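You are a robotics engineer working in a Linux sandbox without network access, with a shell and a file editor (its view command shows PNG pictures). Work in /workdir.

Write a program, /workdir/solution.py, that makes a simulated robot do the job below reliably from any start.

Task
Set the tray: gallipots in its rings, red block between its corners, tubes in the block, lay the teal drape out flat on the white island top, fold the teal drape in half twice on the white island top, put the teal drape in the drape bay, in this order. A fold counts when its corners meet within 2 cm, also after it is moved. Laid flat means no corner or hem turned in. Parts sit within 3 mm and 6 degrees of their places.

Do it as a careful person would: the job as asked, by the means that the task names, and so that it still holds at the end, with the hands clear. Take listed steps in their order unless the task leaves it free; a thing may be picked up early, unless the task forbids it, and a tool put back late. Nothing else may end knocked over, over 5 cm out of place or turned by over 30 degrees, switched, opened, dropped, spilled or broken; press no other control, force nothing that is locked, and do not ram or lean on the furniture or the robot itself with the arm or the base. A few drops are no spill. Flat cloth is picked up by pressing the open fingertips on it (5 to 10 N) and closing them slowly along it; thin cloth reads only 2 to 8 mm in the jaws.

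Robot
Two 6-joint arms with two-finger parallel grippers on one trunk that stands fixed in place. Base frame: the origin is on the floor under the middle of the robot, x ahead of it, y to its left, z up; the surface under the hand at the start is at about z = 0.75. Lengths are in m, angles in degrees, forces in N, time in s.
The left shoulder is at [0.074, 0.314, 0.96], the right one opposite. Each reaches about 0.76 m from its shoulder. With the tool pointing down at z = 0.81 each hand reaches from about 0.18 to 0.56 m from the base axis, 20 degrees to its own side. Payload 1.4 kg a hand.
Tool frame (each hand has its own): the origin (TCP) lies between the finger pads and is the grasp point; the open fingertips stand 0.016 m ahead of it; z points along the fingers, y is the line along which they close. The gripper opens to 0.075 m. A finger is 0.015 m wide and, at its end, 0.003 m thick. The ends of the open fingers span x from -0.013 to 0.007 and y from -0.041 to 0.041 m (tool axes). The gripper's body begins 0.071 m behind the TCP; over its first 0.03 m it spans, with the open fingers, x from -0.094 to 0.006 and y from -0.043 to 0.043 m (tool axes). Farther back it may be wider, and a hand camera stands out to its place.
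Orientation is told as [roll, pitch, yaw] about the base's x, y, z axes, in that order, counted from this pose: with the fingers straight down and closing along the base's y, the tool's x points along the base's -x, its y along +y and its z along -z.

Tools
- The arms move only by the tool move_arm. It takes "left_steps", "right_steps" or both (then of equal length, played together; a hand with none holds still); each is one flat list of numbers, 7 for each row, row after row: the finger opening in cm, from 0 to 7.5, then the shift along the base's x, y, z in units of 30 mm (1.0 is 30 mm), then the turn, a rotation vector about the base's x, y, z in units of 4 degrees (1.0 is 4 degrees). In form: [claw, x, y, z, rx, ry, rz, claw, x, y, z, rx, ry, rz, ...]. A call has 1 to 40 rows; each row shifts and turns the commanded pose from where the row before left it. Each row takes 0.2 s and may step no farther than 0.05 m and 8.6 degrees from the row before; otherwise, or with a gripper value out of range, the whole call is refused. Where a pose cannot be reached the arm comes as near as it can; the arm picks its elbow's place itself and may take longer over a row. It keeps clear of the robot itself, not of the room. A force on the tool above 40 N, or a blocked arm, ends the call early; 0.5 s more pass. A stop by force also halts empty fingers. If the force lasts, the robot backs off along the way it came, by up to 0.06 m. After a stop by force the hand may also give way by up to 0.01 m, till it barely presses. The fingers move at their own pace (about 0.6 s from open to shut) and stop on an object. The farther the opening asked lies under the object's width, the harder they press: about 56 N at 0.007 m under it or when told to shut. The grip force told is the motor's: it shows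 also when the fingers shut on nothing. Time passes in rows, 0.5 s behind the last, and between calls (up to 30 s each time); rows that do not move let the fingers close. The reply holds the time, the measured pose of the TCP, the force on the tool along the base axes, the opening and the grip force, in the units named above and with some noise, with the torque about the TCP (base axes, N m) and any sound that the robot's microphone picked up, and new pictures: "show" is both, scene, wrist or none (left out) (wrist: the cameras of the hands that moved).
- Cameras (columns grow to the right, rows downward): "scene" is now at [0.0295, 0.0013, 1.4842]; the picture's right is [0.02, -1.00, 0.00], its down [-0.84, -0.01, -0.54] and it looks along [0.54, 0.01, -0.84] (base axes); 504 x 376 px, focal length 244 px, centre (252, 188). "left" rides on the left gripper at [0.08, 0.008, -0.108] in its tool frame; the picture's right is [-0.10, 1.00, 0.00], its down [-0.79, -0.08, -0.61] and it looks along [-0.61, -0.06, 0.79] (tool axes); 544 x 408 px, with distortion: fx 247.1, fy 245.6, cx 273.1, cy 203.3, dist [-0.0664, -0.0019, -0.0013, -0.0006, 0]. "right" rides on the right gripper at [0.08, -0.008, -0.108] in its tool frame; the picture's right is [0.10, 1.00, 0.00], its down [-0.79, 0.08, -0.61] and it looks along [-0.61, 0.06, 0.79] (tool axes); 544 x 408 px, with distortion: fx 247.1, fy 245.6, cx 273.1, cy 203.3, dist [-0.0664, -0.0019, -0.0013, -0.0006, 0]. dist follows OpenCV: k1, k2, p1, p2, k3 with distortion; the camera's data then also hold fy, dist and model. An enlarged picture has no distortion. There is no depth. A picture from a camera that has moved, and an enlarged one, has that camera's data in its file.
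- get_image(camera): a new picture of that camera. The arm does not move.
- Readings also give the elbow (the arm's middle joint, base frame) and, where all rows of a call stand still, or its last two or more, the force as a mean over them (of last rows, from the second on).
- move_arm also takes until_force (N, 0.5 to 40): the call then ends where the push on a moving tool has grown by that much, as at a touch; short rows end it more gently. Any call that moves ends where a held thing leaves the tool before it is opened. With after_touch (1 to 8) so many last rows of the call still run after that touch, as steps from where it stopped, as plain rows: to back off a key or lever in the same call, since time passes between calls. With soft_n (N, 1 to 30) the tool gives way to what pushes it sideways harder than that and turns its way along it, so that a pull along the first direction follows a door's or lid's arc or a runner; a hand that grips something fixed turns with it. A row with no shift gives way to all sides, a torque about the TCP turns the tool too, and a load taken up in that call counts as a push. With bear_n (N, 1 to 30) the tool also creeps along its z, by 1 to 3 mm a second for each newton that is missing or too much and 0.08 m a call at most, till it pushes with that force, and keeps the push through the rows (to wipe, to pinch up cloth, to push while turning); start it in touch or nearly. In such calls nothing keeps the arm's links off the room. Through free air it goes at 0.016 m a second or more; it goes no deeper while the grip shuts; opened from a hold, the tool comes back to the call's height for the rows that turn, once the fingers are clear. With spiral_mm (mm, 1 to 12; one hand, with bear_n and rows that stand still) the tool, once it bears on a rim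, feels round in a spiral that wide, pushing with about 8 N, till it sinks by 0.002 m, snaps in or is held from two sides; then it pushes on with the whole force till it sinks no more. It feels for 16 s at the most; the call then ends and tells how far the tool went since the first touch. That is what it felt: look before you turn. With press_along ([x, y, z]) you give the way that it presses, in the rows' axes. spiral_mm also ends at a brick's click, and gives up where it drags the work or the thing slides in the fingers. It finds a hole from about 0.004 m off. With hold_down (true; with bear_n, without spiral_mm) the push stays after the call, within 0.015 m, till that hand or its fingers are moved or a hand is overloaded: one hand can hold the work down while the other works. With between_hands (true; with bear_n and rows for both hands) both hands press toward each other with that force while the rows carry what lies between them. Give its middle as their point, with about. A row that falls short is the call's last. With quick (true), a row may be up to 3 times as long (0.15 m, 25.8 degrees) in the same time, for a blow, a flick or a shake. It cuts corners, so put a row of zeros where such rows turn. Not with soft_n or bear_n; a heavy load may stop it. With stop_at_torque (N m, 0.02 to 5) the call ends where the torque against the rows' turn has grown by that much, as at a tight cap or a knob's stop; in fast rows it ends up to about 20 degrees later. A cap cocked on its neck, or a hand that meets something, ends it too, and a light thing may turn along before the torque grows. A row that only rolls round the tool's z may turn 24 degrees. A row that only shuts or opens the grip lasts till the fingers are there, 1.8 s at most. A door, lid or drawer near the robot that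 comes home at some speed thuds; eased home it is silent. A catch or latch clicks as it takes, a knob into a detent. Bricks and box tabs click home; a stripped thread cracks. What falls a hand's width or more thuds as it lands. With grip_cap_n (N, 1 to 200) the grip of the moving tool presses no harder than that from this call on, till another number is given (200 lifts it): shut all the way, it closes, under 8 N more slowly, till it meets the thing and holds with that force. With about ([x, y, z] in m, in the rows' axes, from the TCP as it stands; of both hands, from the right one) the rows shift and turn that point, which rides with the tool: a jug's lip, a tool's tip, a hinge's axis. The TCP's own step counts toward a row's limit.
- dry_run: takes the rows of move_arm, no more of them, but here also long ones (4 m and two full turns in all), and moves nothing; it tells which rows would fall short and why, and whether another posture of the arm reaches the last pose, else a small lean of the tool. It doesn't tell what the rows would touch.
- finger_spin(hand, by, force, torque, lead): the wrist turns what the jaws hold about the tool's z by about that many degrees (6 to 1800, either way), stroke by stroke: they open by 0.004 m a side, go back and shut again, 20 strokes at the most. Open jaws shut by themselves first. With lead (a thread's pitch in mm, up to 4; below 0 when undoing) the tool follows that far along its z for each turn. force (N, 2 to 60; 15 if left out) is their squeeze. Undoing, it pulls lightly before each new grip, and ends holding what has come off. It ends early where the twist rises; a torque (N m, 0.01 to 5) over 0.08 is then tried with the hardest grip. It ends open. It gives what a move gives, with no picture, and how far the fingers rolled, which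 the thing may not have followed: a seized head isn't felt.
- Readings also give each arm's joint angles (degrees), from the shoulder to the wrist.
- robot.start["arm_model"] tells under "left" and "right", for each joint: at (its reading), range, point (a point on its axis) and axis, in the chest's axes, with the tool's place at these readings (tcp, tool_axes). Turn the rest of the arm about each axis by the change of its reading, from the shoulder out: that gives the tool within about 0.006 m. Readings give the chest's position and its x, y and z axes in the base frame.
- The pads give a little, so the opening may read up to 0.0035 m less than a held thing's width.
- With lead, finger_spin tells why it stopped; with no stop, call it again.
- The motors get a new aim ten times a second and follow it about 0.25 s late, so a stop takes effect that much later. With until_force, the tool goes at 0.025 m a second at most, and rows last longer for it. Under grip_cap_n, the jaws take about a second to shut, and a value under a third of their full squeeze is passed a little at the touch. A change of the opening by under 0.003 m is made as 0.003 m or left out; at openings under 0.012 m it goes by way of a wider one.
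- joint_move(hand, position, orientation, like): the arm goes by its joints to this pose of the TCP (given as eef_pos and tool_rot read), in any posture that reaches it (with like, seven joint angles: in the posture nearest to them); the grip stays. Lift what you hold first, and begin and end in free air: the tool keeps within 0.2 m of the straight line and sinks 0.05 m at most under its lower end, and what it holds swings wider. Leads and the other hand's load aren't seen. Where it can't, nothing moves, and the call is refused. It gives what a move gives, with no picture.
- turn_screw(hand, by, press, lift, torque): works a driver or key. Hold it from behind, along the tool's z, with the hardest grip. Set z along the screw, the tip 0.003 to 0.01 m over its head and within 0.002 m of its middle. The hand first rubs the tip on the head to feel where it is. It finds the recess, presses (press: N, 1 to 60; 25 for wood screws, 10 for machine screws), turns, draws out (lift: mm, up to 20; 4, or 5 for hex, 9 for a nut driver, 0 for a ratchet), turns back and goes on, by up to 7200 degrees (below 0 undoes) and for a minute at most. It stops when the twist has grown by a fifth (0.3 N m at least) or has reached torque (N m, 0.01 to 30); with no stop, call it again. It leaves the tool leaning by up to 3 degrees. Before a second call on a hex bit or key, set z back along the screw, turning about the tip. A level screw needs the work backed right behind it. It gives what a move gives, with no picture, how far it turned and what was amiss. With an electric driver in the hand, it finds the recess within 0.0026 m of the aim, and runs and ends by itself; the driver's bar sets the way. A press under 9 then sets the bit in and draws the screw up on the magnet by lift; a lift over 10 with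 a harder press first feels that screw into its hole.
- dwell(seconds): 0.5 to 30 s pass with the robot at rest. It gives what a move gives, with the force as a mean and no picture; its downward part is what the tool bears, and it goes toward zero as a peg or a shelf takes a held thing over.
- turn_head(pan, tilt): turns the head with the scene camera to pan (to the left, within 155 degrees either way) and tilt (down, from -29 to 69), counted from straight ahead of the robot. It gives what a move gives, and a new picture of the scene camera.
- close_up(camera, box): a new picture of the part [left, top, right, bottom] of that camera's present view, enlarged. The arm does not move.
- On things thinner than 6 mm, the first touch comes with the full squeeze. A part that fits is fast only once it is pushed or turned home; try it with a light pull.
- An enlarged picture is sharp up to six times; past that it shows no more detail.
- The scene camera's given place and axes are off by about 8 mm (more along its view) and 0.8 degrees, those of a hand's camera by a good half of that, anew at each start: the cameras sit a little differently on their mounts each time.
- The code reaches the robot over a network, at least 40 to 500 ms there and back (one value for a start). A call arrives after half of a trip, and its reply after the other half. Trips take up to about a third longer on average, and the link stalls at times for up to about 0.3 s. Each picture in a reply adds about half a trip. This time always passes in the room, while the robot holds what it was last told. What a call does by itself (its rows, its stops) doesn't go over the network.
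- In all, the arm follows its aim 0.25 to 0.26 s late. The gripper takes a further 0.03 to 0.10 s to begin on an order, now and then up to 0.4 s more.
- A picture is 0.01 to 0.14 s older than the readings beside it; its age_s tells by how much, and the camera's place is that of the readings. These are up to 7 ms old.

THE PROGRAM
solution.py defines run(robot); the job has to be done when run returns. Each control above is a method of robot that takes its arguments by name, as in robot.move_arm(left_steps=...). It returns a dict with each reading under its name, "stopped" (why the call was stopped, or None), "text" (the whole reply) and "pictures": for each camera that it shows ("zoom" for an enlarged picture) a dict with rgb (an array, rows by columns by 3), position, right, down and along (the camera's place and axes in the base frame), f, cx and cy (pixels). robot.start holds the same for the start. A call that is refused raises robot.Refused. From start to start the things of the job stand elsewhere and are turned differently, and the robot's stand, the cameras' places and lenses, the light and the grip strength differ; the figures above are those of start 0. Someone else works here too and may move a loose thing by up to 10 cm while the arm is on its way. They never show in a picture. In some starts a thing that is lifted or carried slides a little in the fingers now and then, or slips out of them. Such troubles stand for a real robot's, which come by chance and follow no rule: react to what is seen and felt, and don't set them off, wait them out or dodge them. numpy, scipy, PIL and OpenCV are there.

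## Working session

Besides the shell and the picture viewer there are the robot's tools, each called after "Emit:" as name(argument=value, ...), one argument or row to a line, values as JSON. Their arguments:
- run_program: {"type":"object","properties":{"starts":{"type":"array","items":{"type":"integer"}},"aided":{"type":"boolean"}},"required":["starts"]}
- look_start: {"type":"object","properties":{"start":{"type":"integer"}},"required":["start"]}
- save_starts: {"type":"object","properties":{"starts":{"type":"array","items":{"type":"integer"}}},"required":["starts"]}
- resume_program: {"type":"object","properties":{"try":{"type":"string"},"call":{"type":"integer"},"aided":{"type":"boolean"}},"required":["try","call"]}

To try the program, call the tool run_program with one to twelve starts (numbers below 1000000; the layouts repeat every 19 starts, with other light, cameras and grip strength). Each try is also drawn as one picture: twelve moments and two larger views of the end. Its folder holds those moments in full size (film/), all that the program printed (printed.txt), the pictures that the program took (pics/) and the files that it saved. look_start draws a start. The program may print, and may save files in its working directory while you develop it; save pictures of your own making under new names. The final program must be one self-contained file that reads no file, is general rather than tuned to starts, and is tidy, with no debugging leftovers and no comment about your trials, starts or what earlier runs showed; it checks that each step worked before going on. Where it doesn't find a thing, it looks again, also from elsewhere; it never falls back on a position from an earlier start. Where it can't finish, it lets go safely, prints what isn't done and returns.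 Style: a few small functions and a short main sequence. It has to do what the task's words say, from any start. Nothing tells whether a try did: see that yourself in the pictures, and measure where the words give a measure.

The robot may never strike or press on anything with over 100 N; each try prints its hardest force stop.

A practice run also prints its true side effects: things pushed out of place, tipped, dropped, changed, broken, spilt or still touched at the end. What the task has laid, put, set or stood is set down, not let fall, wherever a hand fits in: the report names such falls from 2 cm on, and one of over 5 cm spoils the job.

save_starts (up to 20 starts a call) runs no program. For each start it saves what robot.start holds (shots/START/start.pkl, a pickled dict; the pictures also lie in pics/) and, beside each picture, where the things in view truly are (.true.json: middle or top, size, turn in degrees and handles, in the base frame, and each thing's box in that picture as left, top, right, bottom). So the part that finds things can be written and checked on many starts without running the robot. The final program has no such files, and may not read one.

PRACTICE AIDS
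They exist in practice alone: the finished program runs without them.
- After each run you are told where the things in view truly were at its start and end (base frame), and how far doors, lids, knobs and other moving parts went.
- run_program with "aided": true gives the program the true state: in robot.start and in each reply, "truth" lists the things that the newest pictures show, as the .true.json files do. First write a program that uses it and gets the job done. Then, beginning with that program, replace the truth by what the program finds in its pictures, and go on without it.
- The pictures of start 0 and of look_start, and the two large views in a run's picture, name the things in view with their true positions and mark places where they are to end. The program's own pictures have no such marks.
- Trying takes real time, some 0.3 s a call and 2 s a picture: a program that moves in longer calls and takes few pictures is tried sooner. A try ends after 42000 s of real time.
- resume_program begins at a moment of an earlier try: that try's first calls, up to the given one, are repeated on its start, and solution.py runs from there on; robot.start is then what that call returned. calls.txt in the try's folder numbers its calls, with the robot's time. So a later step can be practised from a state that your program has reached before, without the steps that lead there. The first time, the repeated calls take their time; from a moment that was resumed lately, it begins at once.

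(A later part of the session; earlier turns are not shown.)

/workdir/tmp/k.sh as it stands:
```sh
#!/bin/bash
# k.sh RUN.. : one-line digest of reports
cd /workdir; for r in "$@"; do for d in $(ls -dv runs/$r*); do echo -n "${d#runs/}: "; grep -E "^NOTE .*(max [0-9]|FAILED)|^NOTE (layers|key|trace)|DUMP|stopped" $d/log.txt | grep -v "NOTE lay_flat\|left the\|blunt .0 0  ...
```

Emit:
run_program(
  starts=[20,21,23,26,29,30,33,35,36,28],
  aided=true,
)

```text
start 20: the program ran to its end; ended at 573 s after 254 calls; force stops 0; side effects: none; picture: runs/096_start20/film.png
truly, at the start (base frame, m): steel gallipot middle [0.282, 0.377, 0.765], turned 84.0 degrees; steel gallipot middle [0.344, 0.351, 0.765], turned -84.0 degrees; red tube block middle [0.429, 0.376, 0.764], turned -93.0 degrees; flushing tube middle [0.496, 0.386, 0.794], turned -88.0 degrees; flushing tube middle [0.54, 0.387, 0.794], turned -88.0 degrees; teal drape middle [0.413, -0.225, 0.756], its own corners [[0.325, -0.072, 0.751], [0.269, -0.42, 0.751], [0.482, -0.356, 0.751], [0.538, -0.023, 0.752]], 47% lying open; white island top top [0.475, -0.165, 0.75], turned -90.0 degrees; drape bay top [0.486, 0.18, 0.754], turned -90.0 degrees; transfer tray middle [0.428, 0.18, 0.76], turned -90.0 degrees; white tube stand middle [0.518, 0.387, 0.763], turned -88.0 degrees; island labels drawer middle [0.36, 0.115, 0.617], slid to 0.0 (shut 0.0, open 0.361)
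truly, at the end (base frame, m): steel gallipot middle [0.286, 0.375, 0.765], turned 126.0 degrees; steel gallipot middle [0.336, 0.212, 0.775], turned -161.0 degrees; red tube block middle [0.429, 0.376, 0.764], turned -93.0 degrees; flushing tube middle [0.496, 0.386, 0.794], turned -88.0 degrees; flushing tube middle [0.54, 0.387, 0.794], turned -88.0 degrees; teal drape middle [0.488, 0.186, 0.763], its own corners [[0.565, 0.072, 0.757], [0.572, 0.09, 0.757], [0.558, 0.083, 0.76], [0.566, 0.073, 0.755]], 24% lying open; white island top top [0.475, -0.165, 0.75], turned -90.0 degrees; drape bay top [0.486, 0.18, 0.754], turned -90.0 degrees; island denuding drawer middle [0.36, -0.495, 0.617], slid to 0.0 (shut 0.0, open 0.361); yellow carry incubator lid middle [0.329, -0.905, 0.913], turned to -0.0 degrees (shut 0.0, open 95.0); white tube stand middle [0.518, 0.387, 0.763], turned -88.0 degrees; yellow carry incubator middle [0.34, -0.905, 0.838], turned 90.0 degrees; yellow carry incubator power switch middle [0.472, -0.843, 0.807], turned to -11.0 degrees (shut -11.0, open 11.0)
truly, parts that move: island labels drawer slides from 0 (shut) to 361 (open) mm: 0 at the start, 0 to 0 on the way, 0 at the end; island denuding drawer slides from 0 (shut) to 361 (open) mm: 0 at the start, 0 to 0 on the way, 0 at the end; yellow carry incubator lid turns from 0 (shut) to 95 (open) degrees: -0 at the start, -0 to -0 on the way, -0 at the end; island tissue drawer slides from 0 (shut) to 361 (open) mm: 0 at the start, 0 to 0 on the way, 0 at the end; island blocks drawer slides from 0 (shut) to 361 (open) mm: 0 at the start, 0 to 0 on the way, 0 at the end; island fourth cable flap turns from 0 (shut) to 95 (open) degrees: -0 at the start, -0 to -0 on the way, -0 at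 the end; island third cable flap turns from 0 (shut) to 95 (open) degrees: -0 at the start, -0 to -0 on the way, -0 at the end; yellow carry incubator power switch turns from -11 (shut) to 11 (open) degrees: -11 at the start, -11 to -11 on the way, -11 at the end

start 21: the program ran to its end; ended at 533 s after 253 calls; force stops 0; side effects: none; picture: runs/096_start21/film.png
truly, at the start (base frame, m): steel gallipot middle [0.286, 0.352, 0.765], turned -104.0 degrees; steel gallipot middle [0.37, 0.327, 0.765], turned -84.0 degrees; red tube block middle [0.484, 0.326, 0.764], turned -111.0 degrees; flushing tube middle [0.573, 0.314, 0.794], turned -62.0 degrees; flushing tube middle [0.612, 0.335, 0.794], turned -62.0 degrees; teal drape middle [0.353, -0.274, 0.756], its own corners [[0.236, -0.142, 0.751], [0.249, -0.494, 0.751], [0.446, -0.39, 0.751], [0.435, -0.053, 0.751]], 48% lying open; white island top top [0.475, -0.215, 0.75], turned -90.0 degrees; drape bay top [0.486, 0.13, 0.754], turned -90.0 degrees; transfer tray middle [0.428, 0.13, 0.76], turned -90.0 degrees; island labels drawer middle [0.36, 0.065, 0.617], slid to 0.0 (shut 0.0, open 0.361)
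truly, at the end (base frame, m): steel gallipot middle [0.232, 0.364, 0.765], turned -103.0 degrees; steel gallipot middle [0.382, 0.223, 0.769], turned -159.0 degrees; red tube block middle [0.484, 0.326, 0.764], turned -111.0 degrees; flushing tube middle [0.573, 0.314, 0.794], turned -62.0 degrees; flushing tube middle [0.612, 0.335, 0.794], turned -62.0 degrees; teal drape middle [0.482, 0.137, 0.762], its own corners [[0.549, 0.02, 0.756], [0.456, 0.122, 0.76], [0.557, 0.028, 0.759], [0.552, 0.02, 0.755]], 26% lying open; white island top top [0.475, -0.215, 0.75], turned -90.0 degrees; drape bay top [0.486, 0.13, 0.754], turned -90.0 degrees; island denuding drawer middle [0.36, -0.545, 0.617], slid to 0.0 (shut 0.0, open 0.361)
truly, parts that move: island labels drawer slides from 0 (shut) to 361 (open) mm: 0 at the start, 0 to 0 on the way, 0 at the end; island denuding drawer slides from 0 (shut) to 361 (open) mm: 0 at the start, 0 to 0 on the way, 0 at the end; yellow carry incubator lid turns from 0 (shut) to 95 (open) degrees: -0 at the start, -0 to -0 on the way, -0 at the end; island tissue drawer slides from 0 (shut) to 361 (open) mm: 0 at the start, 0 to 0 on the way, 0 at the end; island blocks drawer slides from 0 (shut) to 361 (open) mm: 0 at the start, 0 to 0 on the way, 0 at the end; island fourth cable flap turns from 0 (shut) to 95 (open) degrees: -0 at the start, -0 to -0 on the way, -0 at the end; island third cable flap turns from 0 (shut) to 95 (open) degrees: -0 at the start, -0 to -0 on the way, -0 at the end

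start 23: the program ran to its end; ended at 479 s after 253 calls; force stops 0; side effects: none; picture: runs/096_start23/film.png
truly, at the start (base frame, m): steel gallipot middle [0.306, 0.308, 0.765], turned -158.0 degrees; steel gallipot middle [0.438, 0.328, 0.765], turned -105.0 degrees; red tube block middle [0.497, 0.331, 0.764], turned -91.0 degrees; flushing tube middle [0.553, 0.345, 0.794], turned -90.0 degrees; flushing tube middle [0.597, 0.345, 0.794], turned -90.0 degrees; teal drape middle [0.443, -0.259, 0.756], its own corners [[0.305, -0.148, 0.751], [0.378, -0.493, 0.751], [0.554, -0.357, 0.751], [0.486, -0.026, 0.751]], 47% lying open; white island top top [0.525, -0.215, 0.75], turned -90.0 degrees; drape bay top [0.536, 0.13, 0.754], turned -90.0 degrees; transfer tray middle [0.478, 0.13, 0.76], turned -90.0 degrees; island labels drawer middle [0.41, 0.065, 0.617], slid to 0.0 (shut 0.0, open 0.361); white tube stand middle [0.575, 0.345, 0.763], turned -90.0 degrees
truly, at the end (base frame, m): steel gallipot middle [0.348, 0.168, 0.775], turned -159.0 degrees; steel gallipot middle [0.447, 0.199, 0.775], turned -46.0 degrees; red tube block middle [0.497, 0.331, 0.764], turned -91.0 degrees; flushing tube middle [0.553, 0.345, 0.794], turned -90.0 degrees; flushing tube middle [0.597, 0.345, 0.794], turned -90.0 degrees; teal drape middle [0.368, -0.184, 0.758], its own corners [[0.426, -0.291, 0.753], [0.452, -0.235, 0.762], [0.392, -0.283, 0.763], [0.431, -0.28, 0.751]], 24% lying open; white island top top [0.525, -0.215, 0.75], turned -90.0 degrees; drape bay top [0.536, 0.13, 0.754], turned -90.0 degrees; island denuding drawer middle [0.41, -0.545, 0.617], slid to 0.0 (shut 0.0, open 0.361)
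truly, parts that move: island labels drawer slides from 0 (shut) to 361 (open) mm: 0 at the start, 0 to 0 on the way, 0 at the end; island denuding drawer slides from 0 (shut) to 361 (open) mm: 0 at the start, 0 to 0 on the way, 0 at the end; island tissue drawer slides from 0 (shut) to 361 (open) mm: 0 at the start, 0 to 0 on the way, 0 at the end; island blocks drawer slides from 0 (shut) to 361 (open) mm: 0 at the start, 0 to 0 on the way, 0 at the end; island fourth cable flap turns from 0 (shut) to 95 (open) degrees: -0 at the start, -0 to -0 on the way, -0 at the end; island third cable flap turns from 0 (shut) to 95 (open) degrees: -0 at the start, -0 to -0 on the way, -0 at the end
Stopped because the corners of the second fold do not meet. Not done: fold it in half again, put the drape in its bay.

start 26: the program ran to its end; ended at 524 s after 259 calls; force stops 0; side effects: none; picture: runs/096_start26/film.png
truly, at the start (base frame, m): steel gallipot middle [0.292, 0.447, 0.765], turned -98.0 degrees; steel gallipot middle [0.354, 0.402, 0.765], turned -90.0 degrees; red tube block middle [0.469, 0.431, 0.764], turned -92.0 degrees; flushing tube middle [0.595, 0.449, 0.794], turned -102.0 degrees; flushing tube middle [0.638, 0.44, 0.794], turned -102.0 degrees; teal drape middle [0.428, -0.198, 0.756], its own corners [[0.322, -0.057, 0.751], [0.308, -0.41, 0.751], [0.512, -0.32, 0.751], [0.527, 0.017, 0.751]], 47% lying open; white island top top [0.525, -0.115, 0.75], turned -90.0 degrees; drape bay top [0.536, 0.23, 0.754], turned -90.0 degrees; transfer tray middle [0.478, 0.23, 0.76], turned -90.0 degrees; island labels drawer middle [0.41, 0.165, 0.617], slid to 0.0 (shut 0.0, open 0.361)
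truly, at the end (base frame, m): steel gallipot middle [0.337, 0.301, 0.775], turned -99.0 degrees; steel gallipot middle [0.367, 0.442, 0.765], turned -30.0 degrees; red tube block middle [0.469, 0.431, 0.764], turned -92.0 degrees; flushing tube middle [0.595, 0.449, 0.794], turned -102.0 degrees; flushing tube middle [0.638, 0.44, 0.794], turned -102.0 degrees; teal drape middle [0.54, 0.245, 0.762], its own corners [[0.625, 0.13, 0.758], [0.501, 0.312, 0.766], [0.613, 0.141, 0.76], [0.626, 0.133, 0.755]], 25% lying open; white island top top [0.525, -0.115, 0.75], turned -90.0 degrees; drape bay top [0.536, 0.23, 0.754], turned -90.0 degrees; yellow carry incubator lid middle [0.379, -0.855, 0.913], turned to -0.0 degrees (shut 0.0, open 95.0); island denuding drawer middle [0.41, -0.445, 0.617], slid to 0.0 (shut 0.0, open 0.361); yellow carry incubator middle [0.39, -0.855, 0.838], turned 90.0 degrees; yellow carry incubator power switch middle [0.522, -0.793, 0.807], turned to -11.0 degrees (shut -11.0, open 11.0)
truly, parts that move: island labels drawer slides from 0 (shut) to 361 (open) mm: 0 at the start, 0 to 0 on the way, 0 at the end; yellow carry incubator lid turns from 0 (shut) to 95 (open) degrees: -0 at the start, -0 to -0 on the way, -0 at the end; island denuding drawer slides from 0 (shut) to 361 (open) mm: 0 at the start, 0 to 0 on the way, 0 at the end; island tissue drawer slides from 0 (shut) to 361 (open) mm: 0 at the start, 0 to 0 on the way, 0 at the end; island blocks drawer slides from 0 (shut) to 361 (open) mm: 0 at the start, 0 to 0 on the way, 0 at the end; island fourth cable flap turns from 0 (shut) to 95 (open) degrees: -0 at the start, -0 to -0 on the way, -0 at the end; island third cable flap turns from 0 (shut) to 95 (open) degrees: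 -0 at the start, -0 to -0 on the way, -0 at the end; yellow carry incubator latch turns from 0 (shut) to 90 (open) degrees: 0 at the start, 0 to 0 on the way, 0 at the end

start 29: the program ran to its end; ended at 491 s after 265 calls; force stops 0; side effects: none; picture: runs/096_start29/film.png
truly, at the start (base frame, m): steel gallipot middle [0.323, 0.312, 0.765], turned 144.0 degrees; steel gallipot middle [0.421, 0.3, 0.765], turned -82.0 degrees; red tube block middle [0.497, 0.337, 0.764], turned -100.0 degrees; flushing tube middle [0.571, 0.342, 0.794], turned -99.0 degrees; flushing tube middle [0.615, 0.335, 0.794], turned -99.0 degrees; teal drape middle [0.485, -0.261, 0.756], its own corners [[0.338, -0.164, 0.751], [0.444, -0.501, 0.751], [0.605, -0.347, 0.751], [0.507, -0.026, 0.751]], 47% lying open; white island top top [0.525, -0.215, 0.75], turned -90.0 degrees; drape bay top [0.536, 0.13, 0.754], turned -90.0 degrees; transfer tray middle [0.478, 0.13, 0.76], turned -90.0 degrees; white tube stand middle [0.593, 0.339, 0.763], turned -99.0 degrees; island labels drawer middle [0.41, 0.065, 0.617], slid to 0.0 (shut 0.0, open 0.361)
truly, at the end (base frame, m): steel gallipot middle [0.315, 0.238, 0.775], turned 180.0 degrees; steel gallipot middle [0.485, 0.284, 0.77], turned -47.0 degrees; red tube block middle [0.497, 0.338, 0.764], turned -100.0 degrees; flushing tube middle [0.571, 0.342, 0.794], turned -99.0 degrees; flushing tube middle [0.615, 0.335, 0.794], turned -99.0 degrees; teal drape middle [0.532, 0.144, 0.763], its own corners [[0.605, 0.027, 0.758], [0.537, 0.164, 0.759], [0.6, 0.038, 0.76], [0.61, 0.03, 0.755]], 23% lying open; white island top top [0.525, -0.215, 0.75], turned -90.0 degrees; drape bay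 top [0.536, 0.13, 0.754], turned -90.0 degrees; island denuding drawer middle [0.41, -0.545, 0.617], slid to 0.0 (shut 0.0, open 0.361)
truly, parts that move: island labels drawer slides from 0 (shut) to 361 (open) mm: 0 at the start, 0 to 0 on the way, 0 at the end; island denuding drawer slides from 0 (shut) to 361 (open) mm: 0 at the start, 0 to 0 on the way, 0 at the end; island tissue drawer slides from 0 (shut) to 361 (open) mm: 0 at the start, 0 to 0 on the way, 0 at the end; island blocks drawer slides from 0 (shut) to 361 (open) mm: 0 at the start, 0 to 0 on the way, 0 at the end; island third cable flap turns from 0 (shut) to 95 (open) degrees: -0 at the start, -0 to -0 on the way, -0 at the end; island fourth cable flap turns from 0 (shut) to 95 (open) degrees: -0 at the start, -0 to -0 on the way, -0 at the end

start 30: the program ran to its end; ended at 334 s after 178 calls; force stops 0; side effects: none; picture: runs/096_start30/film.png
truly, at the start (base frame, m): steel gallipot middle [0.26, 0.421, 0.765], turned 161.0 degrees; steel gallipot middle [0.35, 0.411, 0.765], turned -94.0 degrees; red tube block middle [0.465, 0.419, 0.764], turned 109.0 degrees; flushing tube middle [0.581, 0.422, 0.794], turned -111.0 degrees; flushing tube middle [0.623, 0.407, 0.794], turned -111.0 degrees; teal drape middle [0.469, -0.171, 0.756], its own corners [[0.376, -0.021, 0.751], [0.332, -0.371, 0.751], [0.543, -0.3, 0.751], [0.587, 0.035, 0.751]], 47% lying open; white island top top [0.475, -0.115, 0.75], turned -90.0 degrees; drape bay top [0.486, 0.23, 0.754], turned -90.0 degrees; transfer tray middle [0.428, 0.23, 0.76], turned -90.0 degrees; white tube stand middle [0.602, 0.414, 0.763], turned -111.0 degrees; island labels drawer middle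 [0.36, 0.165, 0.617], slid to 0.0 (shut 0.0, open 0.361)
truly, at the end (base frame, m): steel gallipot middle [0.3, 0.27, 0.775], turned 162.0 degrees; steel gallipot middle [0.542, 0.336, 0.774], turned -152.0 degrees; red tube block middle [0.465, 0.419, 0.764], turned 109.0 degrees; flushing tube middle [0.581, 0.422, 0.794], turned -111.0 degrees; flushing tube middle [0.623, 0.407, 0.794], turned -111.0 degrees; teal drape middle [0.549, -0.132, 0.752], its own corners [[0.588, 0.067, 0.758], [0.701, -0.258, 0.761], [0.699, -0.265, 0.751], [0.576, 0.071, 0.751]], 51% lying open; white island top top [0.475, -0.115, 0.75], turned -90.0 degrees; drape bay top [0.486, 0.23, 0.754], turned -90.0 degrees; yellow carry incubator lid middle [0.329, -0.855, 0.913], turned to -0.0 degrees (shut 0.0, open 95.0); island denuding drawer middle [0.36, -0.445, 0.617], slid to 0.0 (shut 0.0, open 0.361); yellow carry incubator middle [0.34, -0.855, 0.838], turned 90.0 degrees; yellow carry incubator latch middle [0.447, -0.855, 0.933], turned to 0.0 degrees (shut 0.0, open 90.0); transfer tray middle [0.428, 0.23, 0.76], turned -90.0 degrees
truly, parts that move: island labels drawer slides from 0 (shut) to 361 (open) mm: 0 at the start, 0 to 0 on the way, 0 at the end; island denuding drawer slides from 0 (shut) to 361 (open) mm: 0 at the start, 0 to 0 on the way, 0 at the end; yellow carry incubator lid turns from 0 (shut) to 95 (open) degrees: -0 at the start, -0 to -0 on the way, -0 at the end; yellow carry incubator latch turns from 0 (shut) to 90 (open) degrees: 0 at the start, 0 to 0 on the way, 0 at the end; island tissue drawer slides from 0 (shut) to 361 (open) mm: 0 at the start, 0 to 0 on the way, 0 at the end; island fourth cable flap turns from 0 (shut) to 95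 (open) degrees: -0 at the start, -0 to -0 on the way, -0 at the end; island blocks drawer slides from 0 (shut) to 361 (open) mm: 0 at the start, 0 to 0 on the way, 0 at the end; island third cable flap turns from 0 (shut) to 95 (open) degrees: -0 at the start, -0 to -0 on the way, -0 at the end
Stopped because the drape is out of the right arm's reach. Not done: fold it in half again, put the drape in its bay.

start 33: the program ran to its end; ended at 521 s after 233 calls; force stops 0; side effects: none; picture: runs/096_start33/film.png
truly, at the start (base frame, m): steel gallipot middle [0.297, 0.261, 0.765], turned -72.0 degrees; steel gallipot middle [0.381, 0.255, 0.765], turned 105.0 degrees; red tube block middle [0.491, 0.275, 0.764], turned -83.0 degrees; flushing tube middle [0.564, 0.294, 0.794], turned -93.0 degrees; flushing tube middle [0.608, 0.292, 0.794], turned -93.0 degrees; teal drape middle [0.379, -0.332, 0.756], its own corners [[0.26, -0.202, 0.751], [0.279, -0.554, 0.751], [0.473, -0.445, 0.751], [0.458, -0.109, 0.751]], 47% lying open; white island top top [0.475, -0.265, 0.75], turned -90.0 degrees; drape bay top [0.486, 0.08, 0.754], turned -90.0 degrees; transfer tray middle [0.428, 0.08, 0.76], turned -90.0 degrees; island labels drawer middle [0.36, 0.015, 0.617], slid to 0.0 (shut 0.0, open 0.361); white tube stand middle [0.586, 0.293, 0.763], turned -93.0 degrees
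truly, at the end (base frame, m): steel gallipot middle [0.304, 0.167, 0.776], turned -120.0 degrees; steel gallipot middle [0.407, 0.234, 0.765], turned -25.0 degrees; red tube block middle [0.491, 0.275, 0.764], turned -83.0 degrees; flushing tube middle [0.564, 0.294, 0.794], turned -93.0 degrees; flushing tube middle [0.608, 0.292, 0.794], turned -93.0 degrees; teal drape middle [0.566, -0.249, 0.755], its own corners [[0.743, -0.343, 0.758], [0.426, -0.328, 0.755], [0.393, -0.332, 0.751], [0.748, -0.339, 0.751]], 47% lying open; white island top top [0.475, -0.265, 0.75], turned -90.0 degrees; drape bay top [0.486, 0.08, 0.754], turned -90.0 degrees; island denuding drawer middle [0.36, -0.595, 0.617], slid to 0.0 (shut 0.0, open 0.361)
truly, parts that move: island labels drawer slides from 0 (shut) to 361 (open) mm: 0 at the start, 0 to 0 on the way, 0 at the end; island denuding drawer slides from 0 (shut) to 361 (open) mm: 0 at the start, 0 to 0 on the way, 0 at the end; island blocks drawer slides from 0 (shut) to 361 (open) mm: 0 at the start, 0 to 0 on the way, 0 at the end; island fourth cable flap turns from 0 (shut) to 95 (open) degrees: -0 at the start, -0 to -0 on the way, -0 at the end; island third cable flap turns from 0 (shut) to 95 (open) degrees: -0 at the start, -0 to -0 on the way, -0 at the end
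Stopped because the drape's corner could not be taken between the fingers. Not done: fold it in half again, put the drape in its bay.

start 35: the program ran to its end; ended at 494 s after 237 calls; force stops 0; side effects: none; picture: runs/096_start35/film.png
truly, at the start (base frame, m): steel gallipot middle [0.262, 0.363, 0.765], turned -61.0 degrees; steel gallipot middle [0.371, 0.385, 0.765], turned -90.0 degrees; red tube block middle [0.444, 0.384, 0.764], turned -98.0 degrees; flushing tube middle [0.533, 0.353, 0.794], turned -83.0 degrees; flushing tube middle [0.577, 0.358, 0.794], turned -83.0 degrees; teal drape middle [0.407, -0.274, 0.756], its own corners [[0.333, -0.114, 0.751], [0.246, -0.456, 0.751], [0.464, -0.411, 0.751], [0.549, -0.084, 0.751]], 48% lying open; white island top top [0.475, -0.165, 0.75], turned -90.0 degrees; drape bay top [0.486, 0.18, 0.754], turned -90.0 degrees; transfer tray middle [0.428, 0.18, 0.76], turned -90.0 degrees; island labels drawer middle [0.36, 0.115, 0.617], slid to 0.0 (shut 0.0, open 0.361); white tube stand middle [0.555, 0.356, 0.763], turned -83.0 degrees
truly, at the end (base frame, m): steel gallipot middle [0.291, 0.234, 0.775], turned -61.0 degrees; steel gallipot middle [0.402, 0.242, 0.775], turned -53.0 degrees; red tube block middle [0.444, 0.384, 0.764], turned -98.0 degrees; flushing tube middle [0.533, 0.353, 0.794], turned -83.0 degrees; flushing tube middle [0.577, 0.358, 0.794], turned -83.0 degrees; teal drape middle [0.586, -0.169, 0.758], its own corners [[0.739, -0.293, 0.763], [0.445, -0.16, 0.754], [0.4, -0.202, 0.751], [0.739, -0.289, 0.751]], 45% lying open; white island top top [0.475, -0.165, 0.75], turned -90.0 degrees; drape bay top [0.486, 0.18, 0.754], turned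 -90.0 degrees; island denuding drawer middle [0.36, -0.495, 0.617], slid to 0.0 (shut 0.0, open 0.361); yellow carry incubator lid middle [0.329, -0.905, 0.913], turned to -0.0 degrees (shut 0.0, open 95.0); yellow carry incubator middle [0.34, -0.905, 0.838], turned 90.0 degrees; yellow carry incubator power switch middle [0.472, -0.843, 0.807], turned to -11.0 degrees (shut -11.0, open 11.0)
truly, parts that move: island labels drawer slides from 0 (shut) to 361 (open) mm: 0 at the start, 0 to 0 on the way, 0 at the end; island denuding drawer slides from 0 (shut) to 361 (open) mm: 0 at the start, 0 to 0 on the way, 0 at the end; yellow carry incubator lid turns from 0 (shut) to 95 (open) degrees: -0 at the start, -0 to -0 on the way, -0 at the end; island tissue drawer slides from 0 (shut) to 361 (open) mm: 0 at the start, 0 to 0 on the way, 0 at the end; island blocks drawer slides from 0 (shut) to 361 (open) mm: 0 at the start, 0 to 0 on the way, 0 at the end; island fourth cable flap turns from 0 (shut) to 95 (open) degrees: -0 at the start, -0 to -0 on the way, -0 at the end; island third cable flap turns from 0 (shut) to 95 (open) degrees: -0 at the start, -0 to -0 on the way, -0 at the end; yellow carry incubator power switch turns from -11 (shut) to 11 (open) degrees: -11 at the start, -11 to -11 on the way, -11 at the end
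Stopped because the drape's corner could not be taken between the fingers. Not done: fold it in half again, put the drape in its bay.

start 36: the program ran to its end; ended at 577 s after 266 calls; force stops 0; side effects: none; picture: runs/096_start36/film.png
truly, at the start (base frame, m): steel gallipot middle [0.27, 0.384, 0.765], turned -102.0 degrees; steel gallipot middle [0.338, 0.396, 0.765], turned 77.0 degrees; red tube block middle [0.433, 0.363, 0.764], turned -89.0 degrees; flushing tube middle [0.504, 0.361, 0.794], turned -74.0 degrees; flushing tube middle [0.546, 0.373, 0.794], turned -74.0 degrees; teal drape middle [0.376, -0.252, 0.756], its own corners [[0.3, -0.092, 0.751], [0.216, -0.435, 0.751], [0.434, -0.387, 0.751], [0.516, -0.061, 0.751]], 48% lying open; white island top top [0.475, -0.165, 0.75], turned -90.0 degrees; drape bay top [0.486, 0.18, 0.754], turned -90.0 degrees; transfer tray middle [0.428, 0.18, 0.76], turned -90.0 degrees; island labels drawer middle [0.36, 0.115, 0.617], slid to 0.0 (shut 0.0, open 0.361); white tube stand middle [0.525, 0.367, 0.763], turned -74.0 degrees
truly, at the end (base frame, m): steel gallipot middle [0.298, 0.265, 0.773], turned -99.0 degrees; steel gallipot middle [0.299, 0.349, 0.765], turned 75.0 degrees; red tube block middle [0.433, 0.363, 0.764], turned -89.0 degrees; flushing tube middle [0.504, 0.361, 0.794], turned -74.0 degrees; flushing tube middle [0.546, 0.373, 0.794], turned -74.0 degrees; teal drape middle [0.481, 0.176, 0.76], its own corners [[0.549, 0.065, 0.756], [0.553, 0.067, 0.757], [0.542, 0.062, 0.761], [0.547, 0.065, 0.755]], 25% lying open; white island top top [0.475, -0.165, 0.75], turned -90.0 degrees; drape bay top [0.486, 0.18, 0.754], turned -90.0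 degrees; island denuding drawer middle [0.36, -0.495, 0.617], slid to 0.0 (shut 0.0, open 0.361); yellow carry incubator lid middle [0.329, -0.905, 0.913], turned to -0.0 degrees (shut 0.0, open 95.0); white tube stand middle [0.525, 0.367, 0.763], turned -74.0 degrees; yellow carry incubator middle [0.34, -0.905, 0.838], turned 90.0 degrees
truly, parts that move: island labels drawer slides from 0 (shut) to 361 (open) mm: 0 at the start, 0 to 0 on the way, 0 at the end; island denuding drawer slides from 0 (shut) to 361 (open) mm: 0 at the start, 0 to 0 on the way, 0 at the end; yellow carry incubator lid turns from 0 (shut) to 95 (open) degrees: -0 at the start, -0 to -0 on the way, -0 at the end; island tissue drawer slides from 0 (shut) to 361 (open) mm: 0 at the start, 0 to 0 on the way, 0 at the end; island blocks drawer slides from 0 (shut) to 361 (open) mm: 0 at the start, 0 to 0 on the way, 0 at the end; island fourth cable flap turns from 0 (shut) to 95 (open) degrees: -0 at the start, -0 to -0 on the way, -0 at the end; island third cable flap turns from 0 (shut) to 95 (open) degrees: -0 at the start, -0 to -0 on the way, -0 at the end

start 28: the program ran to its end; ended at 518 s after 213 calls; force stops 0; side effects: none; picture: runs/096_start28/film.png
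truly, at the start (base frame, m): steel gallipot middle [0.295, 0.306, 0.765], turned -78.0 degrees; steel gallipot middle [0.361, 0.283, 0.765], turned -91.0 degrees; red tube block middle [0.435, 0.279, 0.764], turned -99.0 degrees; flushing tube middle [0.529, 0.255, 0.794], turned -75.0 degrees; flushing tube middle [0.571, 0.266, 0.794], turned -75.0 degrees; teal drape middle [0.462, -0.344, 0.756], its own corners [[0.314, -0.248, 0.751], [0.423, -0.584, 0.751], [0.583, -0.43, 0.751], [0.482, -0.108, 0.751]], 48% lying open; white island top top [0.475, -0.265, 0.75], turned -90.0 degrees; drape bay top [0.486, 0.08, 0.754], turned -90.0 degrees; transfer tray middle [0.428, 0.08, 0.76], turned -90.0 degrees; island labels drawer middle [0.36, 0.015, 0.617], slid to 0.0 (shut 0.0, open 0.361); white tube stand middle [0.55, 0.261, 0.763], turned -75.0 degrees
truly, at the end (base frame, m): steel gallipot middle [0.32, 0.264, 0.765], turned -78.0 degrees; steel gallipot middle [0.337, 0.176, 0.775], turned -160.0 degrees; red tube block middle [0.435, 0.279, 0.764], turned -99.0 degrees; flushing tube middle [0.529, 0.255, 0.794], turned -75.0 degrees; flushing tube middle [0.571, 0.266, 0.794], turned -75.0 degrees; teal drape middle [0.572, -0.259, 0.753], its own corners [[0.743, -0.37, 0.763], [0.401, -0.344, 0.753], [0.397, -0.34, 0.751], [0.747, -0.363, 0.751]], 50% lying open; white island top top [0.475, -0.265, 0.75], turned -90.0 degrees; drape bay top [0.486, 0.08, 0.754], turned -90.0 degrees; island denuding drawer middle [0.36, -0.595, 0.617], slid to 0.0 (shut 0.0, open 0.361)
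truly, parts that move: island labels drawer slides from 0 (shut) to 361 (open) mm: 0 at the start, 0 to 0 on the way, 0 at the end; island denuding drawer slides from 0 (shut) to 361 (open) mm: 0 at the start, 0 to 0 on the way, 0 at the end; island tissue drawer slides from 0 (shut) to 361 (open) mm: 0 at the start, 0 to 0 on the way, 0 at the end; island blocks drawer slides from 0 (shut) to 361 (open) mm: 0 at the start, 0 to 0 on the way, 0 at the end; island third cable flap turns from 0 (shut) to 95 (open) degrees: -0 at the start, -0 to -0 on the way, -0 at the end; island fourth cable flap turns from 0 (shut) to 95 (open) degrees: -0 at the start, -0 to -0 on the way, -0 at the end
Stopped because a place is out of the left arm's reach. Not done: fold it in half again, put the drape in its bay.
```

```bash
cd /workdir && tmp/k.sh 096 2>&1 | cut -c1-220 | head -150
```

```text
096_start20: FAILED Slipped(the gallipot is not in the fingers) [(drops 1912) (take 965) (check_held 937)];dropped gallipot [36 33 21] tilt 88 yaw -161.0 survey 47 [-14 197];@47;@58;hang [421 425] C [22 -5 41] D [19 1 40
096_start21: FAILED Slipped(the gallipot is not where it was seen) [(drops 1912) (take 951)];dropped gallipot [102 91 15] tilt 0 yaw -147.0 survey 45 [-70 234,104 93,165 175];@45;@56;hang [423 425] C [16 -6 56] D [-2 3 5
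096_start23: dropped gallipot [-2 39 21] tilt 0 yaw -159.0 survey 35 [87 201];@35;dropped gallipot [97 70 21] tilt 88 yaw -46.0 survey 59 [];@59;@70;hang [421 425] C [39 -14 58] D [4 -18 38];@101;lip 1560;[-52 1 3,-58 1 
096_start26: dropped gallipot [-13 72 21] tilt 0 yaw -99.0 survey 37 [5 173];@37;dropped gallipot [17 213 11] tilt 0 yaw -30.0 survey 61 [17 214];@61;@72;hang [419 413] C [41 -5 45] D [5 -1 36];@101;fold_once [2 -4 14,3 
096_start28: dropped gallipot [20 185 11] tilt 0 yaw -78.0 survey 36 [20 185,62 204];@36;dropped gallipot [37 97 21] tilt 86 yaw -160.0 survey 60 [20 185,38 95];@60;@71;hang [425 427] C [32 10 47] D [9 19 58];@102;obstac
096_start29: dropped gallipot [-35 109 21] tilt 82 yaw 180.0 survey 35 [73 171];@35;dropped gallipot [135 155 16] tilt 88 yaw -47.0 survey 59 [];@59;@70;hang [428 425] C [44 -9 59] D [0 -10 45];@101;fold_once [6 -7 11,2 
096_start30: dropped gallipot [0 41 21] tilt 0 yaw 162.0 survey 35 [51 183];@35;dropped gallipot [242 107 20] tilt 88 yaw -152.0 survey 59 [];@59;@70;hang [421 421] C [36 -13 54] D [-1 -10 38];@102;obstacle l -0.006 115;
096_start33: dropped gallipot [4 88 22] tilt 75 yaw -120.0 survey 35 [5 88,78 177];@35;dropped gallipot [107 155 11] tilt 0 yaw -25.0 survey 59 [105 157];@59;@70;hang [424 426] C [39 -13 59] D [-4 -12 41];@101;obstacle l
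096_start35: dropped gallipot [-9 55 21] tilt 0 yaw -61.0 survey 36 [-3 59,74 206];@36;dropped gallipot [102 63 21] tilt 88 yaw -53.0 survey 60 [];@60;@71;hang [429 423] C [19 -3 46] D [-7 4 45];@110;obstacle l -0.008 12
096_start36: dropped gallipot [-2 86 19] tilt 15 yaw -99.0 survey 36 [36 218];@36;dropped gallipot [-1 170 11] tilt 0 yaw 75.0 survey 59 [-3 171];@59;@70;hang [420 421] C [30 -5 45] D [-19 -7 37];@109;obstacle l 0.002 12
```

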